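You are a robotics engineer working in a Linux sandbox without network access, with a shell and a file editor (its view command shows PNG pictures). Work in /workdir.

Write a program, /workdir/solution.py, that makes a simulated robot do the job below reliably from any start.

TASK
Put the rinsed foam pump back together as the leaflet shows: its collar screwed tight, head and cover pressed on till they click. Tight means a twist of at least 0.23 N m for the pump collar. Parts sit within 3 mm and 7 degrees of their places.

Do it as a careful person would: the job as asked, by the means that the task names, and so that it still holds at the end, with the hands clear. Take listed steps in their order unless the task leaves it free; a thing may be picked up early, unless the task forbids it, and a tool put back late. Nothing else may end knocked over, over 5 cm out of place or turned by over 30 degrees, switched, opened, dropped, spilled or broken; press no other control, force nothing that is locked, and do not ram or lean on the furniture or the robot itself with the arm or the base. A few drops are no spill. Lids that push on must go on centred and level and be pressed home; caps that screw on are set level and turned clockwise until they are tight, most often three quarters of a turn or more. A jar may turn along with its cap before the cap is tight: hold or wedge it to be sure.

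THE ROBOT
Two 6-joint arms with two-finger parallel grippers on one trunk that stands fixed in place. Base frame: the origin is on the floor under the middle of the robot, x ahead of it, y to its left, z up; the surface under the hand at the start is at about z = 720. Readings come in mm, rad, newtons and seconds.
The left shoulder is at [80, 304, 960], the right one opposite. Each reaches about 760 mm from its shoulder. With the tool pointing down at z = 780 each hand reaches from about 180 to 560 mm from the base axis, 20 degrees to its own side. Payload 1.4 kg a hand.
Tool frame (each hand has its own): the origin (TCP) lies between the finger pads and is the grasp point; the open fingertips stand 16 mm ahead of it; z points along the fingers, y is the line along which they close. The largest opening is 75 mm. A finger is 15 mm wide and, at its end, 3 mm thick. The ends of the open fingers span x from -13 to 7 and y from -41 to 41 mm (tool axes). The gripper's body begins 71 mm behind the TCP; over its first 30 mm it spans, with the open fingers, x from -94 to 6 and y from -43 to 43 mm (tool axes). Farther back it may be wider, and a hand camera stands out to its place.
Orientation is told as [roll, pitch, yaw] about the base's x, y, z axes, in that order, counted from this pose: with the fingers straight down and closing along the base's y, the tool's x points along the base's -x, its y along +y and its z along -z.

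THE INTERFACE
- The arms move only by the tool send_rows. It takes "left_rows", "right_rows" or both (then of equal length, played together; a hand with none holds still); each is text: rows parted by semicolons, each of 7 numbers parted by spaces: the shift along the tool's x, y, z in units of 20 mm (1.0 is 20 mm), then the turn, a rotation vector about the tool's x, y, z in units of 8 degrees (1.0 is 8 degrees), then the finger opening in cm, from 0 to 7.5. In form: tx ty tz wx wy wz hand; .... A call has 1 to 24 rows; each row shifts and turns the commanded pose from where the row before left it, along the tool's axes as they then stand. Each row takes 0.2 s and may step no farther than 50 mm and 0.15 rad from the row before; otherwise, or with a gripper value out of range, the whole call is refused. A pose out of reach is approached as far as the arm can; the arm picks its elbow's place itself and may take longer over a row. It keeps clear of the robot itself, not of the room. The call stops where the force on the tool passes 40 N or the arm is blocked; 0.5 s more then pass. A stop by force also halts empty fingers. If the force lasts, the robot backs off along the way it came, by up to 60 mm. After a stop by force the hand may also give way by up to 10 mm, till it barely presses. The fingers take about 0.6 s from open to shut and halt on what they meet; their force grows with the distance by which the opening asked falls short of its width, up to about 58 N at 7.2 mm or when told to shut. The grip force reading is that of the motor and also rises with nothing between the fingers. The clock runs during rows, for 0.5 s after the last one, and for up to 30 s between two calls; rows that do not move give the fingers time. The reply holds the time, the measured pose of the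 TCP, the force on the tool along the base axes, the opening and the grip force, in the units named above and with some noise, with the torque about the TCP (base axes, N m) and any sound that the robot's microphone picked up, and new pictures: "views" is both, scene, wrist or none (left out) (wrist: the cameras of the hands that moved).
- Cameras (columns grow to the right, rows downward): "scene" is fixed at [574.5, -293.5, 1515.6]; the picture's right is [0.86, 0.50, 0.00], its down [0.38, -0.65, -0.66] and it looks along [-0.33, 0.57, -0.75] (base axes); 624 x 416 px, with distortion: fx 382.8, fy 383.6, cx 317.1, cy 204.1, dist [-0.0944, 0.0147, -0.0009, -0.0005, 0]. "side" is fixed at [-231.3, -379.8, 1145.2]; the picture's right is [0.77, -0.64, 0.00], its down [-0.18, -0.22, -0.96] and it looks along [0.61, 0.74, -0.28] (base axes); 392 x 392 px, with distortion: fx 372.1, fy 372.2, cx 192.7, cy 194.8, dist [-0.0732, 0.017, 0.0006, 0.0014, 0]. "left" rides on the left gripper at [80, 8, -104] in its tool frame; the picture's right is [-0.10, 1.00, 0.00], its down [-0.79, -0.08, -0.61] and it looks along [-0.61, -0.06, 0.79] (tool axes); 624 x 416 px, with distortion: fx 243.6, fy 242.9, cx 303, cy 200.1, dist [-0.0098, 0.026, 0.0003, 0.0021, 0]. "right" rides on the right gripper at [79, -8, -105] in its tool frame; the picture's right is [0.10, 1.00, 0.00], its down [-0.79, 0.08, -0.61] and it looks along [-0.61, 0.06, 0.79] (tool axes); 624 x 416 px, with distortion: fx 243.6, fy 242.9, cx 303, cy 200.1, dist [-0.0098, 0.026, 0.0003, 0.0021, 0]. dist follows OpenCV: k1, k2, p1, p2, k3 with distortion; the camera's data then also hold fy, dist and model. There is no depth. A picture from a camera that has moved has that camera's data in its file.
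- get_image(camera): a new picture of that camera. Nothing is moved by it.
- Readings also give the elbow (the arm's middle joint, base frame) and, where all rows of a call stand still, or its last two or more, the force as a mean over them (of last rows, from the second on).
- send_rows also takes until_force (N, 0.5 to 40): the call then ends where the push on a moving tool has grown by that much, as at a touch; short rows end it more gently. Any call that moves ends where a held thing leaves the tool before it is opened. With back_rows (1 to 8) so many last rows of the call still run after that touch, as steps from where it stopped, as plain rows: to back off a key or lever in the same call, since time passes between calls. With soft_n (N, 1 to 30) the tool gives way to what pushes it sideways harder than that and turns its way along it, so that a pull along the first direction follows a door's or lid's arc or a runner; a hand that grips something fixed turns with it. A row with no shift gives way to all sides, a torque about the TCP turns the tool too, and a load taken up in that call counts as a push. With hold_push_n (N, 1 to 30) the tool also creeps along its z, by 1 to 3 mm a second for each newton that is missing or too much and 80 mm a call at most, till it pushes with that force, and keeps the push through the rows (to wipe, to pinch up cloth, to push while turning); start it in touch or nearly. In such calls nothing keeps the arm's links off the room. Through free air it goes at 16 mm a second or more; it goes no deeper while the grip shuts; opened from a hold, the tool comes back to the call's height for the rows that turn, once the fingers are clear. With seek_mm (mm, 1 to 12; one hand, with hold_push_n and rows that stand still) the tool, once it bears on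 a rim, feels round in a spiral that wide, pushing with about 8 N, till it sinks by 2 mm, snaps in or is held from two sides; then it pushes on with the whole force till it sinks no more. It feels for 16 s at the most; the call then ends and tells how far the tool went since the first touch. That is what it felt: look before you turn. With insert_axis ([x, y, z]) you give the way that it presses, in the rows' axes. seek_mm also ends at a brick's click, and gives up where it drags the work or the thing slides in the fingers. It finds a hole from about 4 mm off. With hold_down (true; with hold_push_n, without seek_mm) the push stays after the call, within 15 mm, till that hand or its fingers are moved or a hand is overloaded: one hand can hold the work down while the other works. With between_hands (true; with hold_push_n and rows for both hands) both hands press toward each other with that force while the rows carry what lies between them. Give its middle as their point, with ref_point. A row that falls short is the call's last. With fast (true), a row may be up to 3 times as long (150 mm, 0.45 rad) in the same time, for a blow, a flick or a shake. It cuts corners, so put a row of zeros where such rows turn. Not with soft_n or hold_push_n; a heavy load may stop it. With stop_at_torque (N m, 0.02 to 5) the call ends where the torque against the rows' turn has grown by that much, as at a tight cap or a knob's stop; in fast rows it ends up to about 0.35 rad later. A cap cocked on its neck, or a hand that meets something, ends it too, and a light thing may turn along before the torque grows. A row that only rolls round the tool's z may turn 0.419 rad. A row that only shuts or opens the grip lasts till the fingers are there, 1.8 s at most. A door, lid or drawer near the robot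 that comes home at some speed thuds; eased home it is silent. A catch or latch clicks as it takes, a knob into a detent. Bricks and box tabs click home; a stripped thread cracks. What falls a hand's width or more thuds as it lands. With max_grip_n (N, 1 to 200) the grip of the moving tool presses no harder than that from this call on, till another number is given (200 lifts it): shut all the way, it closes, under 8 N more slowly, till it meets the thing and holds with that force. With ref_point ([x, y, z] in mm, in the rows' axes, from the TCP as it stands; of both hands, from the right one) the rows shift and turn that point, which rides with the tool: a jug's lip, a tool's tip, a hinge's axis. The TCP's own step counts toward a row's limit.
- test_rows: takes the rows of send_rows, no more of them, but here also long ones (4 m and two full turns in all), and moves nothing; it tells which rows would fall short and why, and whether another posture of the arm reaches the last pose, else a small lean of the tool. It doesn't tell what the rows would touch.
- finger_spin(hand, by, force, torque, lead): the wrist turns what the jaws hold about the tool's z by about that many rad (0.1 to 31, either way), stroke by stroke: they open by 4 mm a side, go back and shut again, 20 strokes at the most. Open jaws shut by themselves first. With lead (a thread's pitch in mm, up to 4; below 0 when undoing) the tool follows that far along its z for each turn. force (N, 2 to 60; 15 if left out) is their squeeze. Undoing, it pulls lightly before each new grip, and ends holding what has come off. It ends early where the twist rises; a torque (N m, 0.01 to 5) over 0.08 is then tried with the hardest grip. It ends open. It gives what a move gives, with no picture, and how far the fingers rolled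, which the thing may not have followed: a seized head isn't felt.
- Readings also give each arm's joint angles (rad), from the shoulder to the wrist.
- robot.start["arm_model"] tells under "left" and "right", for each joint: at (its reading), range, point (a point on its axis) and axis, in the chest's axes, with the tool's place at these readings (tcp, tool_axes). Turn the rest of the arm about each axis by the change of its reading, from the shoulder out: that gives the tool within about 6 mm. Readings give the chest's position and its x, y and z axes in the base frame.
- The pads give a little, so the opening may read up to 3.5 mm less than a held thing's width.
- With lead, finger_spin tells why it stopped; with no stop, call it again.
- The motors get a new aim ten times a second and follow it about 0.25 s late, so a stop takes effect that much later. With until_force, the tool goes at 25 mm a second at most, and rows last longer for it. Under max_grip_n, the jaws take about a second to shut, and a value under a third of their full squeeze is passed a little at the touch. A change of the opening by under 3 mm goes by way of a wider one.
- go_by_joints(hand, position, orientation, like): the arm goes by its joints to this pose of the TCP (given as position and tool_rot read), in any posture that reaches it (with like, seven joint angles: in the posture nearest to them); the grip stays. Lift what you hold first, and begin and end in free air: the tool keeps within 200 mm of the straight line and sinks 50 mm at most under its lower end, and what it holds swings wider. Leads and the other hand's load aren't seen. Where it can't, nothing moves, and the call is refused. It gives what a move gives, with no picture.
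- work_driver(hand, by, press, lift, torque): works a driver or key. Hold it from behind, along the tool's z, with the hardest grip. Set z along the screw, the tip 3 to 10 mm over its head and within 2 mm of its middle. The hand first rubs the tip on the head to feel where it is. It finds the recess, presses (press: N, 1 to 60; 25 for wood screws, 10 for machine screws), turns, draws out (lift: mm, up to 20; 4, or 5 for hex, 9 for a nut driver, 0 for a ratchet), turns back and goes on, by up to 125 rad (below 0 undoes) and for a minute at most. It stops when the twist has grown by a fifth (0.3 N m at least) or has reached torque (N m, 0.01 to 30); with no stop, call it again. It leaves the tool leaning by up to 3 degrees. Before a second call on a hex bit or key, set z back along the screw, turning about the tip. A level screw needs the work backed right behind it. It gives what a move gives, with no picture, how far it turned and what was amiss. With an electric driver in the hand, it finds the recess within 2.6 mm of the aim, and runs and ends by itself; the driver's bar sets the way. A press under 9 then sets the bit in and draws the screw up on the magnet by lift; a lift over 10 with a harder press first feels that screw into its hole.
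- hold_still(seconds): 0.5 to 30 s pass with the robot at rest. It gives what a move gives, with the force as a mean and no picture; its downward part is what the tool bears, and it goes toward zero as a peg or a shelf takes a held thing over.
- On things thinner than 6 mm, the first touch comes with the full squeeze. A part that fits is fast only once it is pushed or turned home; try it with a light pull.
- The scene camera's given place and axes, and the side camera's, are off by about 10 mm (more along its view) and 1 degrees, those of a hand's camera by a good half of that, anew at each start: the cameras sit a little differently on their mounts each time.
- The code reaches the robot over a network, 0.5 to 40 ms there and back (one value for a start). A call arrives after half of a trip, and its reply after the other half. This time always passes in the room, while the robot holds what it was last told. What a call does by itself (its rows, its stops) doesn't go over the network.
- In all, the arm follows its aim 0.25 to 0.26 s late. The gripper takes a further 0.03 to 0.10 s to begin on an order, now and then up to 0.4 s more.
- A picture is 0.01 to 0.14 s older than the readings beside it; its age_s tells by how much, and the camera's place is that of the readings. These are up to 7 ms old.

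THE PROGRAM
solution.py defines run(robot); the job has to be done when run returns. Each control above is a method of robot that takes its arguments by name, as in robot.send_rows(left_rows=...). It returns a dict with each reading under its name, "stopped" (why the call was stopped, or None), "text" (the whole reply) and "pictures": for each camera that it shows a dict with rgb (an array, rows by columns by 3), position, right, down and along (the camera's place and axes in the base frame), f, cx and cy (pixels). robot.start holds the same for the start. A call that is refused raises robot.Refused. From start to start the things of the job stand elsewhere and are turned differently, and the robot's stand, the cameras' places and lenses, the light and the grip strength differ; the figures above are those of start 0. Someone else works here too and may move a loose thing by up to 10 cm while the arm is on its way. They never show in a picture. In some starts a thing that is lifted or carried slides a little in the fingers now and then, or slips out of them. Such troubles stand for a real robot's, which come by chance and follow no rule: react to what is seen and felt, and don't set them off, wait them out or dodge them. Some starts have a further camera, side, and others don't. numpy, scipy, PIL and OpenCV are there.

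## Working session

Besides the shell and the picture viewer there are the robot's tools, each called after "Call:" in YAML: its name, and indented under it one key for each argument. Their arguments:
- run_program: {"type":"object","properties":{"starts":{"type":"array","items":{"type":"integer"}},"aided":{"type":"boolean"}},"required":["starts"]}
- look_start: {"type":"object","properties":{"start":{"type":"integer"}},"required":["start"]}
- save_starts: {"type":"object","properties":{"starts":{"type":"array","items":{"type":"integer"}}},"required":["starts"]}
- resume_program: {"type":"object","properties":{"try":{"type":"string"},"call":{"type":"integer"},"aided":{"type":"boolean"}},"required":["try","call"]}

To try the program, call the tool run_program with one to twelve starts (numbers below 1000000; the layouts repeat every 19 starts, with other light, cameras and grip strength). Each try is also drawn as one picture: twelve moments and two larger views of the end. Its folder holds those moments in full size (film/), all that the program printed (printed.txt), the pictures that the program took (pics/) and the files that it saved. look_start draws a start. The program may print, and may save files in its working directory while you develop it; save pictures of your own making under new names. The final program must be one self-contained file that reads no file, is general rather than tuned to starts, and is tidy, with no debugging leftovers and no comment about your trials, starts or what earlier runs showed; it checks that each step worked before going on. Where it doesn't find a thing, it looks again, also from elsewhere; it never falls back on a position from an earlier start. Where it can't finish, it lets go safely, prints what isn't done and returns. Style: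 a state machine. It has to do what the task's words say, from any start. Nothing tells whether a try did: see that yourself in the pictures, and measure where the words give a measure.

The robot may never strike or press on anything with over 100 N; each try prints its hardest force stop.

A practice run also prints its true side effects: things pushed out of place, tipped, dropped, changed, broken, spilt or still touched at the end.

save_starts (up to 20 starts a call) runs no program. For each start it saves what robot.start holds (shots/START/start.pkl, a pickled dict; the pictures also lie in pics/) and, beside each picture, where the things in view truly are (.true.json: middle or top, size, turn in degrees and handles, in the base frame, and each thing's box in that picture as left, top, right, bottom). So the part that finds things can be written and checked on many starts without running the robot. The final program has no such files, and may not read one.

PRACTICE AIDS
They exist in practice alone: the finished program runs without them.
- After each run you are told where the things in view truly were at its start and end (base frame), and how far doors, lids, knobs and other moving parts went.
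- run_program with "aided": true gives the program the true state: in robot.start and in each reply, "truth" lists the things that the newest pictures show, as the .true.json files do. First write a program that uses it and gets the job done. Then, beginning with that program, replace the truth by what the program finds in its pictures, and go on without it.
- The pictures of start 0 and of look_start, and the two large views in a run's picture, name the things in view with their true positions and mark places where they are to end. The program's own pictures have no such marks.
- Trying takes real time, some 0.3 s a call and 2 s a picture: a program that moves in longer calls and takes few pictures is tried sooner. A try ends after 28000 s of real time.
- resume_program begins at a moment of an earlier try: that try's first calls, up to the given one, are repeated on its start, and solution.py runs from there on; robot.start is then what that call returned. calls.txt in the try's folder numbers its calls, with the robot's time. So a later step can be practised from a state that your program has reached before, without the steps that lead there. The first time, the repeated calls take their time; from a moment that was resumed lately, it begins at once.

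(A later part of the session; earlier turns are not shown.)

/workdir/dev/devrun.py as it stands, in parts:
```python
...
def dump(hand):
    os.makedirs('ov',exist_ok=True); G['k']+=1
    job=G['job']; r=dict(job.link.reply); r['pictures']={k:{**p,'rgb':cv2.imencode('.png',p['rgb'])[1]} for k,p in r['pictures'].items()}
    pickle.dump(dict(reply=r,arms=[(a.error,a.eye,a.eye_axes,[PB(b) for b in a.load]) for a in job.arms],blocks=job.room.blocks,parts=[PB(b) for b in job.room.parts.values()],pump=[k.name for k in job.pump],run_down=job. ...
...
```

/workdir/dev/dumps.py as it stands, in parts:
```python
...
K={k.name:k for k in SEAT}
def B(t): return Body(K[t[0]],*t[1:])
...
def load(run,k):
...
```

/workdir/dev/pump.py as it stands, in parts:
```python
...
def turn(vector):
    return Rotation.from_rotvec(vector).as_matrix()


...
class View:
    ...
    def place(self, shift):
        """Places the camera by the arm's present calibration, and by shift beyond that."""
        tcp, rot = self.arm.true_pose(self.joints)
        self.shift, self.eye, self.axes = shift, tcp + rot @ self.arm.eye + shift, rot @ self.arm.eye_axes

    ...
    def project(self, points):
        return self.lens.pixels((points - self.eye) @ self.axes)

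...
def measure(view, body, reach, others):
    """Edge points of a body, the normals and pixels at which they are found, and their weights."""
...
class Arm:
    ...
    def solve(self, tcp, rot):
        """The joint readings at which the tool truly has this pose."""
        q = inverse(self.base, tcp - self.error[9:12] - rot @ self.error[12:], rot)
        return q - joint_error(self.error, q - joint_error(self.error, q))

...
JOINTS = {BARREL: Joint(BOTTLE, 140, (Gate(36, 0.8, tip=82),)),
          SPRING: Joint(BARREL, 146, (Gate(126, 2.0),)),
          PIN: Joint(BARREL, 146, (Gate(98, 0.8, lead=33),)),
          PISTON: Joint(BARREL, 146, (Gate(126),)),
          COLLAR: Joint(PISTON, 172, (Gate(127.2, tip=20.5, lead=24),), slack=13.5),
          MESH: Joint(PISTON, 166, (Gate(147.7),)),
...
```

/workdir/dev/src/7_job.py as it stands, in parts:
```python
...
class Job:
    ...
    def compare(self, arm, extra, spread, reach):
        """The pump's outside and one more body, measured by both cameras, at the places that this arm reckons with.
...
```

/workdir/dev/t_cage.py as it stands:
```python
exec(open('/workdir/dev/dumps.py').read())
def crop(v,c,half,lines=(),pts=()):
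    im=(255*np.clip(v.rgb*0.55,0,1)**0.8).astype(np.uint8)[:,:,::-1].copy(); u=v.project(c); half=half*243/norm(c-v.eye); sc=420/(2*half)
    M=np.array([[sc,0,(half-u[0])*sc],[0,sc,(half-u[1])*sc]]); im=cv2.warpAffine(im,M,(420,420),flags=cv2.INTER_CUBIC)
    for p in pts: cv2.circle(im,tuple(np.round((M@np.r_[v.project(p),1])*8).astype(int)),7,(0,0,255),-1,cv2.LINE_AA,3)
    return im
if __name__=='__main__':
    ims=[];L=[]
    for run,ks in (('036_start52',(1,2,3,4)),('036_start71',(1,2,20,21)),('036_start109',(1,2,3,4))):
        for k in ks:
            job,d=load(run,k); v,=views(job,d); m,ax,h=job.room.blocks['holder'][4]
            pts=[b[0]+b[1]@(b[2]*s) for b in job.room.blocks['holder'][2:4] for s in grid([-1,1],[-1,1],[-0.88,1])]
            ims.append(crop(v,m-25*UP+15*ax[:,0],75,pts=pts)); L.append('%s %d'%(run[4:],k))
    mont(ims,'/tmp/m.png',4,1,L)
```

```bash
cd /workdir; cat dev/src/3_vision.py
```

```text
# ---------------------------------------------------------------- pictures

class Lens:
    def __init__(self, picture):
        self.focal = np.array([picture["f"], picture.get("fy", picture["f"])], float)
        self.centre = np.array([picture["cx"], picture["cy"]], float)
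        self.bend = picture.get("dist", [0.0] * 5)

    def pixels(self, points):
        depth = np.maximum(points[..., 2], 0.3 * norm(points[..., :2]) + 1e-6)
        x, y = points[..., 0] / depth, points[..., 1] / depth
        r = x * x + y * y
        k1, k2, p1, p2, k3 = self.bend
        gain = 1 + r * (k1 + r * (k2 + r * k3))
        return np.stack([x * gain + 2 * p1 * x * y + p2 * (r + 2 * x * x),
                         y * gain + p1 * (r + 2 * y * y) + 2 * p2 * x * y], -1) * self.focal + self.centre

    def ray(self, pixel):
        ray = np.r_[(pixel - self.centre) / self.focal, 1.0]
        for _ in range(12):
            ray[:2] += 0.8 * (pixel - self.pixels(ray)) / self.focal
        return unit(ray)


def sample(image, pixels, outside=0.0):
    flat = pixels.reshape(-1, 2).astype(np.float32)
    padded = np.vstack([flat, np.zeros((1024 - len(flat) % 1024, 2), np.float32)]).reshape(-1, 1024, 2)
    values = cv2.remap(image, padded, None, cv2.INTER_LINEAR, borderValue=outside)
    return values.ravel()[:len(flat)].reshape(pixels.shape[:-1])


def find_edges(image, pixels, normals, reach, signed=True):
    """Along each normal, the offset of the image's nearest steep fall, and its steepness."""
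    steps = span(reach + 1.5, 0.5)
    lines = pixels[:, None] + steps[None, :, None] * normals[:, None]
    beside = 0.8 * normals[:, None, ::-1] * [1, -1]
    values = (2 * sample(image, lines) + sample(image, lines + beside) + sample(image, lines - beside)) / 4
    fall = values[:, :-2] - values[:, 2:]
    fall = (fall[:, :-2] + 2 * fall[:, 1:-1] + fall[:, 2:]) / 4
    fall = fall if signed else np.abs(fall)
    steps = steps[3:-3]
    before, here, after = fall[:, :-2], fall[:, 1:-1], fall[:, 2:]
    merit = np.where((here >= before) & (here >= after), here, 0) * np.exp(-0.5 * (steps / reach) ** 2)
    best = np.arange(len(pixels)), merit.argmax(1)
    offset = steps[best[1]] + 0.25 * (before - after)[best] / np.minimum((before - 2 * here + after)[best], -1e-6)
    found = merit[best] > 0
    return offset * found, here[best] * found


def find_mount(picture, eye, axes, side, gap):
    """Corrects a hand camera's place in its tool frame by the outline of the fingers."""
    lens = Lens(picture)
    dark = -np.log(picture["rgb"].astype(np.float32).mean(2) + 20)
    points, tangents, hands = [], [], []
    for outline, way in zip(FINGER_OUTLINES, (-1, 1)):
        corners = (outline + [0, way * gap / 2, 0]) * [1, side, 1]
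        for a, b in zip(corners, corners[1:]):
            count = int(np.clip(norm(b - a) / 3.5, 1, 14))
            points += [a + f * (b - a) for f in (np.arange(count) + 1.5) / (count + 2)]
            tangents += [unit(b - a)] * count
            hands += [-way * side] * count
    points, tangents, hands = np.array(points), np.array(tangents), np.array(hands)

    def outline_at(change):
        rot = axes @ turn(change[3:] / 100)
        pixels = lens.pixels((points - eye - change[:3]) @ rot)
        along = unit(lens.pixels((points + 0.1 * tangents - eye - change[:3]) @ rot) - pixels)
        return pixels, along[:, ::-1] * [1, -1] * hands[:, None]

    shifts = grid(span(14, 1.5), span(14, 1.5), span(24, 2)) @ axes.T
    pixels, normals = lens.pixels((points - eye - shifts[:, None]) @ axes), outline_at(np.zeros(6))[1]
    soft = cv2.GaussianBlur(dark, (0, 0), 1.5)
    merit = np.minimum(sample(soft, pixels - 3 * normals) - sample(soft, pixels + 3 * normals), 0.6).mean(1)
    change = np.r_[shifts[merit.argmax()], 0, 0, 0]
    dark = -picture["rgb"].astype(np.float32).mean(2)
    for reach in (6, 4, 3, 2, 1.5):
        pixels, normals = outline_at(change)
        offset, steep = find_edges(dark, pixels, normals, reach)
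        found = pixels + offset[:, None] * normals
        change = least_squares(
            lambda c: np.r_[((outline_at(c)[0] - found) * normals).sum(1) * (steep > 6), c[:3] / 30, c[3:] / 3],
            change, loss="cauchy", f_scale=0.15 * reach).x
    return eye + change[:3], axes @ turn(change[3:] / 100)


class View:
    """A picture of a hand's camera, with the robot's own parts masked out."""

    def __init__(self, picture, arm):
        self.lens, self.arm, self.joints = Lens(picture), arm, arm.joints()
        self.raw, self.channels = picture["rgb"], {}
        sparse = self.raw[::3, ::3].astype(np.float32)
        lit = sparse[sparse.min(2) >= np.percentile(sparse.min(2), 55)] + 1
        self.white = np.median(lit / lit.mean(1, keepdims=True), 0) * max(np.percentile(lit.mean(1), 25), 30)
        self.place(np.zeros(3))
        self.mask()

    @property
    def rgb(self):
        return self.raw * np.float32(1 / self.white)

    def place(self, shift):
        """Places the camera by the arm's present calibration, and by shift beyond that."""
        tcp, rot = self.arm.true_pose(self.joints)
        self.shift, self.eye, self.axes = shift, tcp + rot @ self.arm.eye + shift, rot @ self.arm.eye_axes

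    def mask(self):
        hidden = np.zeros(self.raw.shape[:2], np.uint8)
        ring = unit(grid(*[(-1, -0.4, 0.4, 1)] * 3))
        for balls in [own + np.r_[self.shift, 0] for own in self.arm.outline()[:3]] + self.arm.other.outline():
            balls = balls[(balls[:, :3] - self.eye) @ self.axes[:, 2] > 15]
            if len(balls):
                rim = self.project(balls[:, None, :3] + (balls[:, None, 3:] + 0.7) * ring).reshape(-1, 2)
                cv2.fillConvexPoly(hidden, cv2.convexHull(np.clip(rim, -3000, 3000).astype(np.int32)), 1)
        hidden[[0, -1]] = hidden[:, [0, -1]] = 1
        self.open = 1 - cv2.dilate(hidden, np.ones((5, 5), np.uint8)).astype(np.float32)

    def project(self, points):
        return self.lens.pixels((points - self.eye) @ self.axes)

    def shows(self, points):
        return sample(self.open, self.project(points)) > 0.5

    def channel(self, tint, blur=0.0):
        key = None if tint is None else tuple(tint), blur
        if key not in self.channels:
            if blur:
                image = cv2.GaussianBlur(self.channel(tint), (0, 0), blur)
            elif tint is None:
                image = 8 * np.sqrt(np.maximum(cv2.cornerMinEigenVal(np.log(self.rgb.mean(2) + 0.3), 3), 0))
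                image = cv2.GaussianBlur(np.minimum(image, 0.5), (0, 0), 1.0)
            else:
                image = self.rgb @ np.float32(tint)
            self.channels = {**dict(list(self.channels.items())[-2:]), key: image}
        return self.channels[key]

    def grain(self):
        """The direction of even faint edges, as the cosine and sine of twice their normal's angle."""
        if "grain" not in self.channels:
            soft = cv2.GaussianBlur(np.log(self.rgb.mean(2) + 0.3), (0, 0), 1.0)
            down, right = np.gradient(soft)
            power = right * right + down * down + 0.008 ** 2
            self.channels["grain"] = (right * right - down * down) / power, 2 * right * down / power
        return self.channels["grain"]

    def normals(self, points, tangents, outward):
        """Pixels of edge points and their normals in the picture, outward where that is known."""
        pixels = self.project(points)
        normals = unit(self.project(points + 0.1 * tangents) - pixels)[:, ::-1] * [1, -1]
        inward = ((self.project(points + 0.1 * outward) - pixels) * normals).sum(1) < 0
        return pixels, np.where(inward[:, None], -normals, normals)

    def edges_of(self, body, others=()):
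        axes, foot = frame(body.axis), body.at(0)
        points, tangents, outward = body.kind.edges((self.eye - foot) @ axes) @ axes.T
        keep = (foot[2] + points[:, 2] > body.floor) & ~self.arm.room.behind_holder(self.eye, foot + points)
        for other in others:
            if other is not body and not other.kind.clear:
                keep[keep] = ~self.covered(foot + points[keep], other)
        return foot + points[keep], tangents[keep], outward[keep]

    def covered(self, points, body):
        """Which points lie behind an opaque body."""
        axes, foot = frame(body.axis), body.at(0)
        sight = (self.eye - points) @ axes
        reach = np.arange(1.5, 160, 1.5)
        return body.kind.hit(body.kind.section, (points - foot) @ axes, unit(sight), reach)

    def sets_off(self, body):
        """Whether a part stands out as its tint says. A pale one does so only against the table."""
        return not body.kind.pale or unit(body.middle - self.eye)[2] < -0.7


# ---------------------------------------------------------------- finding things

def match(views, edges_in, tint, contrast, shifts, most):
    """How well an outline fits the pictures at each shift: 1 for a clear edge all round in many views."""
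    total, weight = np.zeros(len(shifts)), np.zeros(len(shifts))
    for view in views:
        points, tangents, outward = edges_in(view)
        chosen = np.nonzero(outward.any(1))[0]
        if len(chosen) < 4 or not view.shows(points[chosen[::len(chosen) // 3], None] + shifts[::11]).any():
            continue
        chosen = chosen[np.linspace(0, len(chosen) - 1, min(most, len(chosen))).astype(int)]
        normals = 1.6 * view.normals(points[chosen], tangents[chosen], outward[chosen])[1]
        pixels = view.project((points[chosen] + shifts[:, None]).astype(np.float32))
        image, seen = view.channel(tint, 1.0), sample(view.open, pixels)
        step = np.tanh((sample(image, pixels - normals) - sample(image, pixels + normals)) / contrast)
        share = min(1.0, 300 / norm(points.mean(0) - view.eye)) ** 2
        total += share * (step * seen).mean(1)
        weight += share * seen.mean(1)
    return total / (weight + 0.3)


def merits_among(view, body, others, shifts, most=90):
    """How well a body fits one view at each shift, counting less where little of it can be seen."""
    points, tangents, outward = view.edges_of(body, others)
    faint = body.kind.faint
    chosen = np.nonzero(view.shows(points) & (outward.any(1) | faint))[0]
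    if len(chosen) < 4:
        return np.zeros(len(shifts))
    chosen = chosen[np.linspace(0, len(chosen) - 1, min(most if faint else 50, len(chosen))).astype(int)]
    normals = view.normals(points[chosen], tangents[chosen], outward[chosen])[1]
    pixels = view.project((points[chosen] + shifts[:, None]).astype(np.float32))
    merit = 0.0
    if faint:
        (cosine, sine), (x, y) = view.grain(), normals.T
        merit = sample(cosine, pixels) * (x * x - y * y) + sample(sine, pixels) * 2 * x * y
    if view.sets_off(body):
        image, normals = view.channel(body.kind.tint, 1.0), 1.6 * normals * outward[chosen].any(1)[:, None]
        step = np.tanh((sample(image, pixels - normals) - sample(image, pixels + normals)) / body.kind.contrast)
        merit = (merit + step) / (1 + 0.5 * faint)
    return (merit * sample(view.open, pixels)).sum(1) / (len(chosen) + 8)


def best_shift(views, body, shifts, most=60):
    """The body at the one of the shifts where it fits the views best, with its merit there as its score."""
    if body.kind.faint:
        merit = sum((merits_among(view, body, (), shifts, most) for view in views), 0 * shifts[:, 0]) / (len(views) + 0.1)
    else:
        merit = match(views, lambda view: view.edges_of(body), body.kind.tint, body.kind.contrast, shifts, most)
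    return replace(body, middle=body.middle + shifts[merit.argmax()], score=merit.max())


def sightings(view, group, others, reach):
    """The few shifts at which a group of bodies fits a view best, their merits, and how firm each is.

    The last one stands for the group not being seen at all.
    """
    axes, steps = frame(unit(group[-1].middle - view.eye)), span(reach, 1)
    depths = span(reach, 6)
    shifts = grid(depths, steps, steps)[:, [1, 2, 0]] @ axes.T
    merits = sum(merits_among(view, body, others, shifts) for body in group).reshape(len(depths), -1)
    best = merits.max(0).astype(np.float32)
    peaks = np.nonzero(best == cv2.dilate(best.reshape(len(steps), -1), np.ones((5, 5))).ravel())[0]
    peaks = peaks[np.argsort(-best[peaks])[:6]]
    firm = axes @ np.diag(1 / np.array([1.2, 1.2, 10]) ** 2) @ axes.T
    return (np.vstack([shifts[merits.argmax(0)[peaks] * len(best) + peaks], np.zeros(3)]), np.r_[best[peaks], 0.12],
            np.array([firm] * len(peaks) + [0 * firm]))


def likeliest(sighted, mixes, spreads):
    """The shifts that explain one of each set of sightings best, and the merits of those taken.

    Each set sees the sum of the unknown shifts that its row of mixes gives.
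    """
    matrix, pull, cost = np.diag(1 / np.ravel(spreads) ** 2.0)[None], np.zeros((1, np.size(spreads))), np.zeros(1)
    for (shifts, merits, firm), mix in zip(sighted, mixes):
        seen, drawn = np.kron(mix, np.eye(3)), np.einsum("kij,kj->ki", firm, shifts)
        matrix = (matrix[:, None] + seen.T @ firm @ seen).reshape(-1, *matrix.shape[1:])
        pull = (pull[:, None] + drawn @ seen).reshape(-1, pull.shape[1])
        cost = (cost[:, None] + (drawn * shifts).sum(1) - 50 * merits).ravel()
    answers = np.linalg.solve(matrix, pull[..., None])[..., 0]
    best = (cost - (pull * answers).sum(1)).argmin()
    taken = np.unravel_index(best, [len(merits) for _, merits, _ in sighted])
    return answers[best].reshape(-1, 3), np.array([merits[k] for (_, merits, _), k in zip(sighted, taken)])


def measure(view, body, reach, others):
    """Edge points of a body, the normals and pixels at which they are found, and their weights."""
    points, tangents, outward = view.edges_of(body, others)
    keep = view.shows(points) & (outward.any(1) | (reach < 2.2 and body.kind.tint is not None))
    outline = outward[keep].any(1)
    if outline.sum() < 4:
        return None
    pixels, normals = view.normals(points[keep], tangents[keep], outward[keep])
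    offset, steep = find_edges(view.channel(body.kind.tint), pixels, normals, reach, view.sets_off(body))
    inner_offset, inner_steep = find_edges(view.channel(GREY), pixels, normals, reach, signed=False)
    usual = max(0.6 * np.percentile(steep[outline], 70), 0.25 * body.kind.contrast)
    weights = np.where(outline, np.clip(steep / usual, 0, 1), 0.4 * np.clip(inner_steep / 0.06, 0, 1)) ** 2
    found = pixels + np.where(outline, offset, inner_offset)[:, None] * normals
    return points[keep], normals, found, weights, outline


def fit(views, bodies, spreads, loose=(), reaches=(5, 3.5, 2.5, 1.5, 1.5)):
    """Moves bodies onto the edges in the views, and the cameras of the loose views with them.

    spreads holds for each body how far its middle may be off in x, y and z, and its axis in rad
    (then, if that differs, its heading).
    Each body comes back with the share of its outline that was found as its score.
    """
    start, bodies = bodies, [replace(body) for body in bodies]
    stiff = 1 / np.concatenate([np.r_[s[:4], s[3], s[-1]] for s in spreads] + [np.full(3, 5.0) for _ in loose]) ** 2
    for reach in reaches:
        hits, counts = np.zeros(len(bodies)), np.zeros(len(bodies))
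        matrix = np.diag(stiff)
        pull = stiff * np.concatenate([np.r_[was.middle - now.middle, np.cross(now.axis, was.axis)]
                                       for was, now in zip(start, bodies)] + [-view.shift for view in loose])
        slopes, misses, weights = [np.zeros((0, len(stiff)))], [np.zeros(0)], [np.zeros(0)]
        for (k, body), view in product(enumerate(bodies), views):
            edges = measure(view, body, reach, bodies)
            if edges is None:
                continue
            points, normals, found, weight, outline = edges
            pixels = view.project(points)
            gain = np.stack([((view.project(points + 0.1 * e) - pixels) * normals).sum(1) * 10 for e in np.eye(3)], 1)
            slope = np.zeros((len(points), len(stiff)))
            slope[:, 6 * k:6 * k + 6] = np.c_[gain, np.cross(points - body.middle, gain)]
            if view in loose:
                column = 6 * len(bodies) + 3 * loose.index(view)
                slope[:, column:column + 3] = -gain
            miss = ((found - pixels) * normals).sum(1)
            slopes, misses, weights = slopes + [slope], misses + [miss], weights + [weight]
            hits[k] += ((np.abs(miss) < 1.0) & (weight > 0.25) & outline).sum()
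            counts[k] += outline.sum()
        slopes, misses, weights = np.vstack(slopes), np.concatenate(misses), np.concatenate(weights)
        change = np.zeros(len(stiff))
        for _ in range(4):
            trust = weights / (1 + ((misses - slopes @ change) / (0.3 * reach)) ** 2)
            change = np.linalg.solve(matrix + slopes.T @ (slopes * trust[:, None]), pull + slopes.T @ (trust * misses))
        for k, body in enumerate(bodies):
            body.middle = body.middle + change[6 * k:6 * k + 3]
            body.axis = turn(change[6 * k + 3:6 * k + 6]) @ body.axis
            body.score = hits[k] / (counts[k] + 3)
        for view, step in zip(loose, change[6 * len(bodies):].reshape(-1, 3)):
            view.place(view.shift + step)
    return bodies


def as_laid_out(kind, xy):
    """A part the way it is put ready: upright, and the pin in its holder."""
    return standing(kind, xy, HOLDER_PLATE, HOLDER_RAIL + 2) if kind is PIN else standing(kind, xy)


def colour_masks(view):
    red, green, blue = np.moveaxis(view.rgb, 2, 0)
    light = red + green + blue + 0.25
    warm, leaf = (red - green) / light, (green - blue) / light
    return {PISTON: (green - np.maximum(red, blue)) / light > 0.06,
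            COLLAR: (leaf > 0.14) & (green > 0.66 * red),
            MESH: (warm + leaf > 0.2) & (green < 0.62 * red) & (leaf > 0.06),
            PIN: (warm > 0.13) & (leaf < 0.04)}


def coloured_parts(view):
    """The standing, strongly coloured parts in a single picture whose camera may be well off."""
    found = []
    for kind, mask in colour_masks(view).items():
        _, _, stats, centres = cv2.connectedComponentsWithStats((mask & (view.open > 0.5)).astype(np.uint8))
        for area, centre in zip(stats[1:, 4], centres[1:]):
            ray = view.axes @ view.lens.ray(centre)
            if area < 8 or ray[2] > -0.3:
                continue
            body = as_laid_out(kind, (0, 0))
            level = body.middle[2] + (10 if kind is PIN else 0)
            distance = (level - view.eye[2]) / ray[2]
            size = area * (distance / view.lens.focal[0]) ** 2 * (ray @ view.axes[:, 2]) ** 3
            if 0.5 < size / (np.pi * kind.radius ** 2) < 4:
                body.middle[:2] = (view.eye + distance * ray)[:2]
                body = best_shift([view], body, grid(span(10, 1), span(10, 1), [0]))
                body, = fit([view], [body], [(10, 10, 10, 0.01)], reaches=(2.5, 1.5, 1.5))
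                if body.score > 0.55:
                    found.append(body)
    return found


def bearing(view, body):
    return view, body.kind, body.middle, view.project(body.middle)


def adjust(arms, bearings):
    """Fits the arms' errors so that all bearings of a standing part meet in one place."""
    kinds = list(dict.fromkeys(kind for _, kind, _, _ in bearings))
    heights = [as_laid_out(kind, (0, 0)).middle[2] for kind in kinds]
    places = [np.median([middle[:2] for _, k, middle, _ in bearings if k is kind], 0) for kind in kinds]
    groups = [[b for b in bearings if b[0].arm is arm] for arm in arms]

    def misses(x):
        middles = np.c_[x[30:].reshape(-1, 2), heights]
        out = []
        for arm, error, group in zip(arms, x[:30].reshape(2, 15), groups):
            out.append(0.3 * error / ERROR_SPREAD)
            if group:
                tcp, rot = arm.true_pose(np.array([b[0].joints for b in group]), error)
                sight = middles[[kinds.index(b[1]) for b in group]] - tcp - rot @ arm.eye
                pixels = group[0][0].lens.pixels((sight[:, None] @ rot @ arm.eye_axes)[:, 0])
                out.append((pixels - [b[3] for b in group]).ravel())
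        return np.concatenate(out)

    x = np.concatenate([arm.error for arm in arms] + places)
    for loss, scale in (("soft_l1", 3.0), ("cauchy", 1.0)):
        x = least_squares(misses, x, loss=loss, f_scale=scale).x
    for arm, error in zip(arms, x[:30].reshape(2, 15)):
        arm.error = error
    return dict(zip(kinds, x[30:].reshape(-1, 2)))


def agreeing(bearings, within):
    """For each kind, the largest group of bearings that point to about one place."""
    kept = []
    for kind in dict.fromkeys(b[1] for b in bearings):
        own = [b for b in bearings if b[1] is kind]
        places = np.array([b[2][:2] for b in own])
        near = norm(places[:, None] - places) < within
        kept += [b for b, close in zip(own, near[near.sum(1).argmax()]) if close and near.sum(1).max() > 1]
    return kept
```

```bash
cd /workdir/dev; cat t_tilt.py; cat t_cmp.py; grep -n "compare\|'aim'" -A14 devrun.py | head -90
```

```text
import os; os.environ['OMP_NUM_THREADS']=os.environ['OPENBLAS_NUM_THREADS']='1'
from t_cage import *
fs=[f for f in sorted(glob.glob('/workdir/runs/03[89]*/ov/*_cmp_*.jpg')+glob.glob('/workdir/runs/040*/ov/*_cmp_*.jpg'))]
last=None;n=0
for f in fs:
    run=f.split('/')[-3]; k=int(f.split('/')[-1][:3]); d=pickle.load(open(f'/workdir/runs/{run}/ov/{k:03d}_.pkl','rb'))
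    if not d['args'] or d['args'][1][1]!=13: continue
    n+=1
    if n%2!=int(sys.argv[1]): continue
    name=d['args'][0][0]; o=[]
    if name not in d['T']: continue
    for sp in (0.04,0.15):
        job,d=load(run,k); extra=B(d['args'][0])
        try: b=job.compare(job.hand,extra,(2.5,2.5,2.5,sp),13)[extra.kind]
        except Setback: continue
        o.append('%4.1f s%.2f'%(np.degrees(angle_between(b.axis,UP)),b.score))
    print(name,run[2:],k,'T',d['T'][name]['tilt'],'|',*o,flush=True)
from dumps import *; import devrun,time
ims=[]; labels=[]
def tr(what,*a):
    if what=='merits': print('   merits',a[0].round(2).tolist(),*a[1:])
    if what=='compare':
        own,side,bodies=a; bs=[b.moved(own.shift) for b in bodies.values()]; ims.extend([devrun.overlay(own,bs),devrun.overlay(side,bs)]); labels.extend([d['name']]*2)
pump.trace=tr
for arg in sys.argv[1:]:
  run,ks=arg.split(':')
  for k in ks.split(','):
    job,d=load(run,int(k)); arm=job.hand; t0=time.time()
    try:
        b=job.compare(arm,arm.held()[0],(2.5,2.5,2.5,0.04),13) if arm.load else job.compare(arm,standing(d['seen'][-1].kind,job.spot,SEAT[d['seen'][-1].kind]),(1,1,3,0.03),13)
    except Setback as e: print(d['name'],e); continue
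    held=list(b.values())[-1]; rec=b[JOINTS[held.kind].receiver]; o=rec.at(rec.kind.height)-(SEAT[rec.kind]+rec.kind.height)*UP; T=d['T']; t=T.get(held.kind.name)
    print(d['name'],'foot%.1f d%s tilt%.1f lift%.1f off%s'%((held.at(0)-o)[2],(o-held.middle)[:2],np.degrees(angle_between(held.axis,UP)),job.height_error,arm.other.offset),' '.join('%s%.2f'%(k.name[:3],x.score) for k,x in b.items()),t and 'T foot%.0f d%s tilt%s'%(t['centre'][2]-720-held.kind.height/2,np.subtract(T['bottle']['centre'],t['centre'])[:2],t['tilt']),'t%.1f'%(time.time()-t0))
mont(ims,'/tmp/m.png',4,1,labels)
45:    elif what=='compare':
46-        own,side,bodies=a; bs=[b.moved(own.shift) for b in bodies.values()]; G['bodies']=bodies
47-        G['last']=save('cmp_'+bs[-1].kind.name,np.hstack([overlay(own,bs),overlay(side,bs)]))+' '+G['merits']
48:    elif what=='aim':
49-        held,rec,bodies=a; kind=held.kind; t,b=tr(kind.name),tr(rec.kind.name) if tr(rec.kind.name) is not None else tr('bottle'); o=rec.at(rec.kind.height)-(SEAT[rec.kind]+rec.kind.height)*UP
50-        print('  %s foot%.1f d%s tilt%.1f lift%.1f'%(G['last'],(held.at(0)-o)[2],(o-held.middle)[:2],np.degrees(angle_between(held.axis,UP)),job.height_error),' '.join('%s%.2f'%(k.name[:3],b.score) for k,b in bodies.items()),
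51-              'T foot%.0f d%s tilt%s'%(t[2]-720-kind.height/2,(b-t)[:2],G['T'][kind.name]['tilt']) if t is not None and b is not None else '')
52-    elif what=='check':
53-        body,=a; t=G['T'].get(body.kind.name)
54-        print('  %s CHECK %.1f tilt%.1f'%(G['last'],body.at(0)[2]-720-SEAT[body.kind],np.degrees(angle_between(body.axis,UP))),' '.join('%s%.2f'%(k.name[:3],b.score) for k,b in G['bodies'].items()),t and 'T %.1f tilt%s'%(t['centre'][2]-720-body.kind.height/2-SEAT[body.kind],t['tilt']) or '')
55-    elif what=='study': print('  %03d study(%d)'%(G['k'],len(a[0])),desc(a[2]))
56-    elif what=='hunt': print('  %03d hunt %s at'%(G['k'],a[1].name),a[2][:2],desc(a[3]),'T',tr(a[1].name))
57-    elif what=='grip': g=a[0]; print('  grip %s pinch%d play%d aside%d skew%.1f lean%.2f m%.1f'%(g.arm.name[0],g.pinch,g.play,g.aside,g.skew,angle_between(-g.rot[:,2],g.body.axis),g.merit),a[1] and 'goal %s %s'%(a[1].middle,a[1].axis) or '')
58-    elif what=='steer': G.setdefault('steer',[]).append('%.1f/%.1f/%.0f'%(norm(a[0][:2]),-a[0][2],a[2]))
59-    elif what=='twist': G.setdefault('steer',[]).append('%.2f(%.2f,%.2f,%.0f)'%(a[0],a[1].read('ft_torque')[2],a[2].read('ft_torque')[2],np.degrees(a[1].read('tool_rot')[2])))
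60-    else: print(' ',what,*[np.round(x,2) if isinstance(x,(float,np.ndarray)) else x for x in a])
61-pump.trace=trace
62-def run(robot,most=10,hook=None):
--
73:    look,compare=job.link.look,job.compare
74-    def look2(*arms):
75-        v=look(*arms)
76-        if job.surveyed: dump(arms[0].name)
77-        G['args']=None; return v
78:    def compare2(arm,extra,*a,**k): G['args']=(PB(extra),a,k); return compare(arm,extra,*a,**k)
79:    job.link.look,job.compare=look2,compare2
80-    pump.MOST_SETBACKS=most
81-    if hook: hook(job)
82-    try: job.run()
83-    except Exception: print(traceback.format_exc())
84-    print('END calls %d pics %d real %.0f cpu %.0f setbacks %d MB %d'%(G['n'],G['pics'],time.time()-t0,time.process_time(),job.setbacks,resource.getrusage(0).ru_maxrss/1000))
85-    sys.stdout.close(); sys.stdout=out; L=open('log.txt').read().split('\n'); print('\n'.join([l[:90] for l in L if l.startswith(('setback','END','Not done','The pump','Traceback'))][-5:]))
86-def trace_flush():
87-    if G.get('steer'): print('    steer',' '.join(G.pop('steer')))
```

```bash
cd /workdir/dev; cat t_cage.py | head -20; cat > t_rot.py <<'E'
import os; os.environ['OMP_NUM_THREADS']=os.environ['OPENBLAS_NUM_THREADS']='1'
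from dumps import *
old_fit=pump.fit
def make_fit(sig):
  def fit(views, bodies, spreads, loose=(), reaches=(5, 3.5, 2.5, 1.5, 1.5)):
    if not loose: return old_fit(views,bodies,spreads,loose,reaches)
    start, bodies = bodies, [replace(body) for body in bodies]
    pivot=bodies[-1].middle.copy()
    for v in loose: v.tilt=np.zeros(3)
    stiff = 1 / np.concatenate([np.r_[s[:4], s[3], s[-1]] for s in spreads] + [np.r_[5,5,5,sig,sig,1e-4] for _ in loose]) ** 2
    for reach in (3.5,3,2,1.5,1.5):
        hits, counts = np.zeros(len(bodies)), np.zeros(len(bodies))
        matrix = np.diag(stiff)
        pull = stiff * np.concatenate([np.r_[was.middle - now.middle, np.cross(now.axis, was.axis)]
                                       for was, now in zip(start, bodies)] + [-np.r_[view.shift,view.tilt] for view in loose])
        slopes, misses, weights = [np.zeros((0, len(stiff)))], [np.zeros(0)], [np.zeros(0)]
        for (k, body), view in product(enumerate(bodies), views):
            edges = measure(view, body, reach, bodies)
            if edges is None: continue
            points, normals, found, weight, outline = edges
            pixels = view.project(points)
            gain = np.stack([((view.project(points + 0.1 * e) - pixels) * normals).sum(1) * 10 for e in np.eye(3)], 1)
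            slope = np.zeros((len(points), len(stiff)))
            slope[:, 6 * k:6 * k + 6] = np.c_[gain, np.cross(points - body.middle, gain)]
            column = 6 * len(bodies) + 6 * loose.index(view)
            slope[:, column:column + 6] = -np.c_[gain,np.cross(points-pivot,gain)]
            miss = ((found - pixels) * normals).sum(1)
            slopes, misses, weights = slopes + [slope], misses + [miss], weights + [weight]
            hits[k] += ((np.abs(miss) < 1.0) & (weight > 0.25) & outline).sum()
            counts[k] += outline.sum()
        slopes, misses, weights = np.vstack(slopes), np.concatenate(misses), np.concatenate(weights)
        change = np.zeros(len(stiff))
        for _ in range(4):
            trust = weights / (1 + ((misses - slopes @ change) / (0.3 * reach)) ** 2)
            change = np.linalg.solve(matrix + slopes.T @ (slopes * trust[:, None]), pull + slopes.T @ (trust * misses))
        for k, body in enumerate(bodies):
            body.middle = body.middle + change[6 * k:6 * k + 3]
            body.axis = turn(change[6 * k + 3:6 * k + 6]) @ body.axis
            body.score = hits[k] / (counts[k] + 3)
        for view, step in zip(loose, change[6 * len(bodies):].reshape(-1, 6)):
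            view.tilt=view.tilt+step[3:]; view.place(view.shift + step[:3]); R=turn(view.tilt)
            view.eye=pivot+R@(view.eye-pivot); view.axes=R@view.axes
    G['tilts']=[v.tilt for v in loose]
    return bodies
  return fit
G={}
if __name__=='__main__':
  fs=sorted(glob.glob('/workdir/runs/04[1345]*/ov/*_cmp_*.jpg')); n=0; res=[]; seen=set()
  for f in fs:
    run=f.split('/')[-3]; k=int(f.split('/')[-1][:3]); d=pickle.load(open(f'/workdir/runs/{run}/ov/{k:03d}_.pkl','rb'))
    if not d['args'] or d['args'][1][1]!=4: continue
    name=d['args'][0][0]; rec=JOINTS[K[name]].receiver
    if name not in d['T'] or rec.name not in d['T'] or (run,name) in seen: continue
    seen.add((run,name)); n+=1
    if n%2!=int(sys.argv[1]): continue
    row=dict(run=run,k=k,name=name,T=np.subtract(d['T'][rec.name]['centre'],d['T'][name]['centre']),Ttilt=d['T'][name]['tilt'],est=[])
    try:
      for fn in (old_fit,make_fit(0.02),make_fit(0.04)):
        pump.fit=fn; job,d=load(run,k); extra=B(d['args'][0]); G['tilts']=[np.zeros(3)]*2
        b=job.compare(job.hand,extra,*d['args'][1])
        row['est'].append((b[rec].middle-b[extra.kind].middle,b[extra.kind].axis,G['tilts'],[x.score for x in b.values()]))
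    except Setback: continue
    res.append(row)
  pickle.dump(res,open('/tmp/rot%s.pkl'%sys.argv[1],'wb'))
E
pkill -f t_dry2; cat /tmp/d0.txt /tmp/d1.txt | grep -v "| OK calls\|| N OK calls" | cut -c1-420; cat /tmp/d0.txt /tmp/d1.txt | wc -l; time (python3 t_rot.py 0 & python3 t_rot.py 1; wait)
cat > e1.py <<'E'
import pickle,numpy as np
np.set_printoptions(suppress=True,linewidth=200,precision=2)
R=sum((pickle.load(open(f'/tmp/rot{k}.pkl','rb')) for k in (0,1)),[])
for name in dict.fromkeys(r['name'] for r in R):
    rr=[r for r in R if r['name']==name]; print(name,len(rr))
    for j in range(3):
        e=np.array([r['est'][j][0]-r['T'] for r in rr]); t=np.array([np.degrees(np.arccos(r['est'][j][1][2]))-r['Ttilt'] for r in rr])
        print('   mean',e.mean(0),'rms xy %.2f'%np.sqrt((e[:,:2]**2).sum(1).mean()),'max %.1f'%np.hypot(*e[:,:2].T).max(),'tilt err mean %.2f rms %.2f'%(t.mean(),np.sqrt((t**2).mean())),'own',np.degrees(np.mean([r['est'][j][2][0] for r in rr],0))[:2],np.degrees(np.std([r['est'][j][2][0] for r in rr],0))[:2],'score',np.mean([r['est'][j][3] for r in rr],0))
E
python3 e1.py
```

```text
exec(open('/workdir/dev/dumps.py').read())
def crop(v,c,half,lines=(),pts=()):
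    im=(255*np.clip(v.rgb*0.55,0,1)**0.8).astype(np.uint8)[:,:,::-1].copy(); u=v.project(c); half=half*243/norm(c-v.eye); sc=420/(2*half)
    M=np.array([[sc,0,(half-u[0])*sc],[0,sc,(half-u[1])*sc]]); im=cv2.warpAffine(im,M,(420,420),flags=cv2.INTER_CUBIC)
    for p in pts: cv2.circle(im,tuple(np.round((M@np.r_[v.project(p),1])*8).astype(int)),7,(0,0,255),-1,cv2.LINE_AA,3)
    return im
if __name__=='__main__':
    ims=[];L=[]
    for run,ks in (('036_start52',(1,2,3,4)),('036_start71',(1,2,20,21)),('036_start109',(1,2,3,4))):
        for k in ks:
            job,d=load(run,k); v,=views(job,d); m,ax,h=job.room.blocks['holder'][4]
            pts=[b[0]+b[1]@(b[2]*s) for b in job.room.blocks['holder'][2:4] for s in grid([-1,1],[-1,1],[-0.88,1])]
            ims.append(crop(v,m-25*UP+15*ax[:,0],75,pts=pts)); L.append('%s %d'%(run[4:],k))
    mont(ims,'/tmp/m.png',4,1,L)
97
spring 25
   mean [-0.1   0.06  1.22] rms xy 1.31 max 2.4 tilt err mean -8.06 rms 34.85 own [0. 0.] [0. 0.] score [0.8  0.85 0.55]
   mean [0.08 0.14 0.89] rms xy 1.36 max 2.3 tilt err mean -7.92 rms 34.92 own [ 0.33 -0.52] [0.35 0.46] score [0.8  0.86 0.55]
   mean [0.15 0.16 0.95] rms xy 1.33 max 2.3 tilt err mean -7.95 rms 34.96 own [ 0.36 -0.6 ] [0.36 0.51] score [0.8  0.86 0.55]
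piston 24
   mean [-0.47 -0.5  -0.3 ] rms xy 1.00 max 1.9 tilt err mean -1.24 rms 1.64 own [0. 0.] [0. 0.] score [0.8  0.83 0.82]
   mean [-0.19 -0.56 -0.33] rms xy 0.89 max 1.4 tilt err mean -0.93 rms 1.45 own [ 0.29 -0.6 ] [0.35 0.48] score [0.83 0.85 0.82]
   mean [-0.13 -0.57 -0.34] rms xy 0.90 max 1.4 tilt err mean -0.85 rms 1.38 own [ 0.31 -0.69] [0.38 0.52] score [0.83 0.85 0.83]
mesh 21
   mean [-0.17 -0.39 -1.84] rms xy 0.91 max 2.4 tilt err mean -0.55 rms 0.88 own [0. 0.] [0. 0.] score [0.79 0.79 0.89 0.69]
   mean [-0.11 -0.15 -1.75] rms xy 0.80 max 2.0 tilt err mean -0.51 rms 0.89 own [ 0.48 -0.5 ] [0.36 0.35] score [0.8  0.8  0.9  0.69]
   mean [-0.12 -0.11 -1.68] rms xy 0.74 max 1.5 tilt err mean -0.52 rms 0.86 own [ 0.52 -0.55] [0.38 0.38] score [0.8 0.8 0.9 0.7]
cover 20
   mean [-1.79 -0.19 -0.49] rms xy 2.06 max 3.3 tilt err mean -0.28 rms 1.18 own [0. 0.] [0. 0.] score [0.75 0.79 0.62 0.75]
   mean [-1.11  0.29 -0.56] rms xy 1.43 max 2.6 tilt err mean 0.02 rms 0.71 own [ 0.24 -0.62] [0.3  0.42] score [0.77 0.81 0.64 0.77]
   mean [-1.04  0.37 -0.43] rms xy 1.41 max 2.5 tilt err mean 0.06 rms 0.66 own [ 0.28 -0.69] [0.32 0.44] score [0.78 0.82 0.64 0.76]
barrel 26
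   mean [ 0.19 -0.09  0.22] rms xy 1.31 max 3.0 tilt err mean -0.22 rms 0.75 own [0. 0.] [0. 0.] score [0.7  0.68]
   mean [ 0.28 -0.15  0.11] rms xy 1.14 max 2.3 tilt err mean 0.02 rms 0.67 own [-0.02 -0.13] [0.62 0.76] score [0.73 0.7 ]
   mean [ 0.26 -0.14  0.06] rms xy 1.16 max 2.7 tilt err mean 0.09 rms 0.69 own [-0.09 -0.18] [0.88 0.9 ] score [0.72 0.7 ]
pin 25
   mean [-0.73 -0.14 -0.04] rms xy 1.05 max 2.0 tilt err mean -0.48 rms 0.82 own [0. 0.] [0. 0.] score [0.8  0.87 0.9 ]
   mean [-0.34 -0.14 -0.17] rms xy 0.73 max 1.3 tilt err mean -0.16 rms 0.61 own [ 0.36 -0.56] [0.4  0.46] score [0.81 0.87 0.92]
   mean [-0.27 -0.14 -0.21] rms xy 0.70 max 1.1 tilt err mean -0.08 rms 0.58 own [ 0.38 -0.63] [0.41 0.5 ] score [0.82 0.87 0.92]
collar 24
   mean [-0.69 -0.44  0.65] rms xy 1.30 max 2.2 tilt err mean -0.81 rms 1.21 own [0. 0.] [0. 0.] score [0.72 0.76 0.78 0.82]
   mean [-0.18 -0.2   0.68] rms xy 0.89 max 1.8 tilt err mean -0.52 rms 0.95 own [ 0.31 -0.91] [0.4  0.59] score [0.76 0.76 0.79 0.89]
   mean [-0.1  -0.15  0.77] rms xy 0.87 max 1.9 tilt err mean -0.43 rms 0.95 own [ 0.3  -1.02] [0.41 0.62] score [0.76 0.77 0.79 0.9 ]
head 21
   mean [-0.09 -0.88 -1.23] rms xy 2.95 max 4.0 tilt err mean -0.96 rms 1.22 own [0. 0.] [0. 0.] score [0.79 0.65 0.86 0.63 0.71]
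   mean [ 0.33 -0.7  -1.12] rms xy 2.88 max 4.1 tilt err mean -0.76 rms 1.06 own [ 0.3  -0.69] [0.39 0.49] score [0.8  0.66 0.88 0.65 0.72]
   mean [ 0.39 -0.7  -1.05] rms xy 2.88 max 4.1 tilt err mean -0.76 rms 1.08 own [ 0.3  -0.81] [0.43 0.57] score [0.8  0.66 0.89 0.66 0.72]
real	3m39.463s
user	6m52.147s
sys	0m4.781s
```

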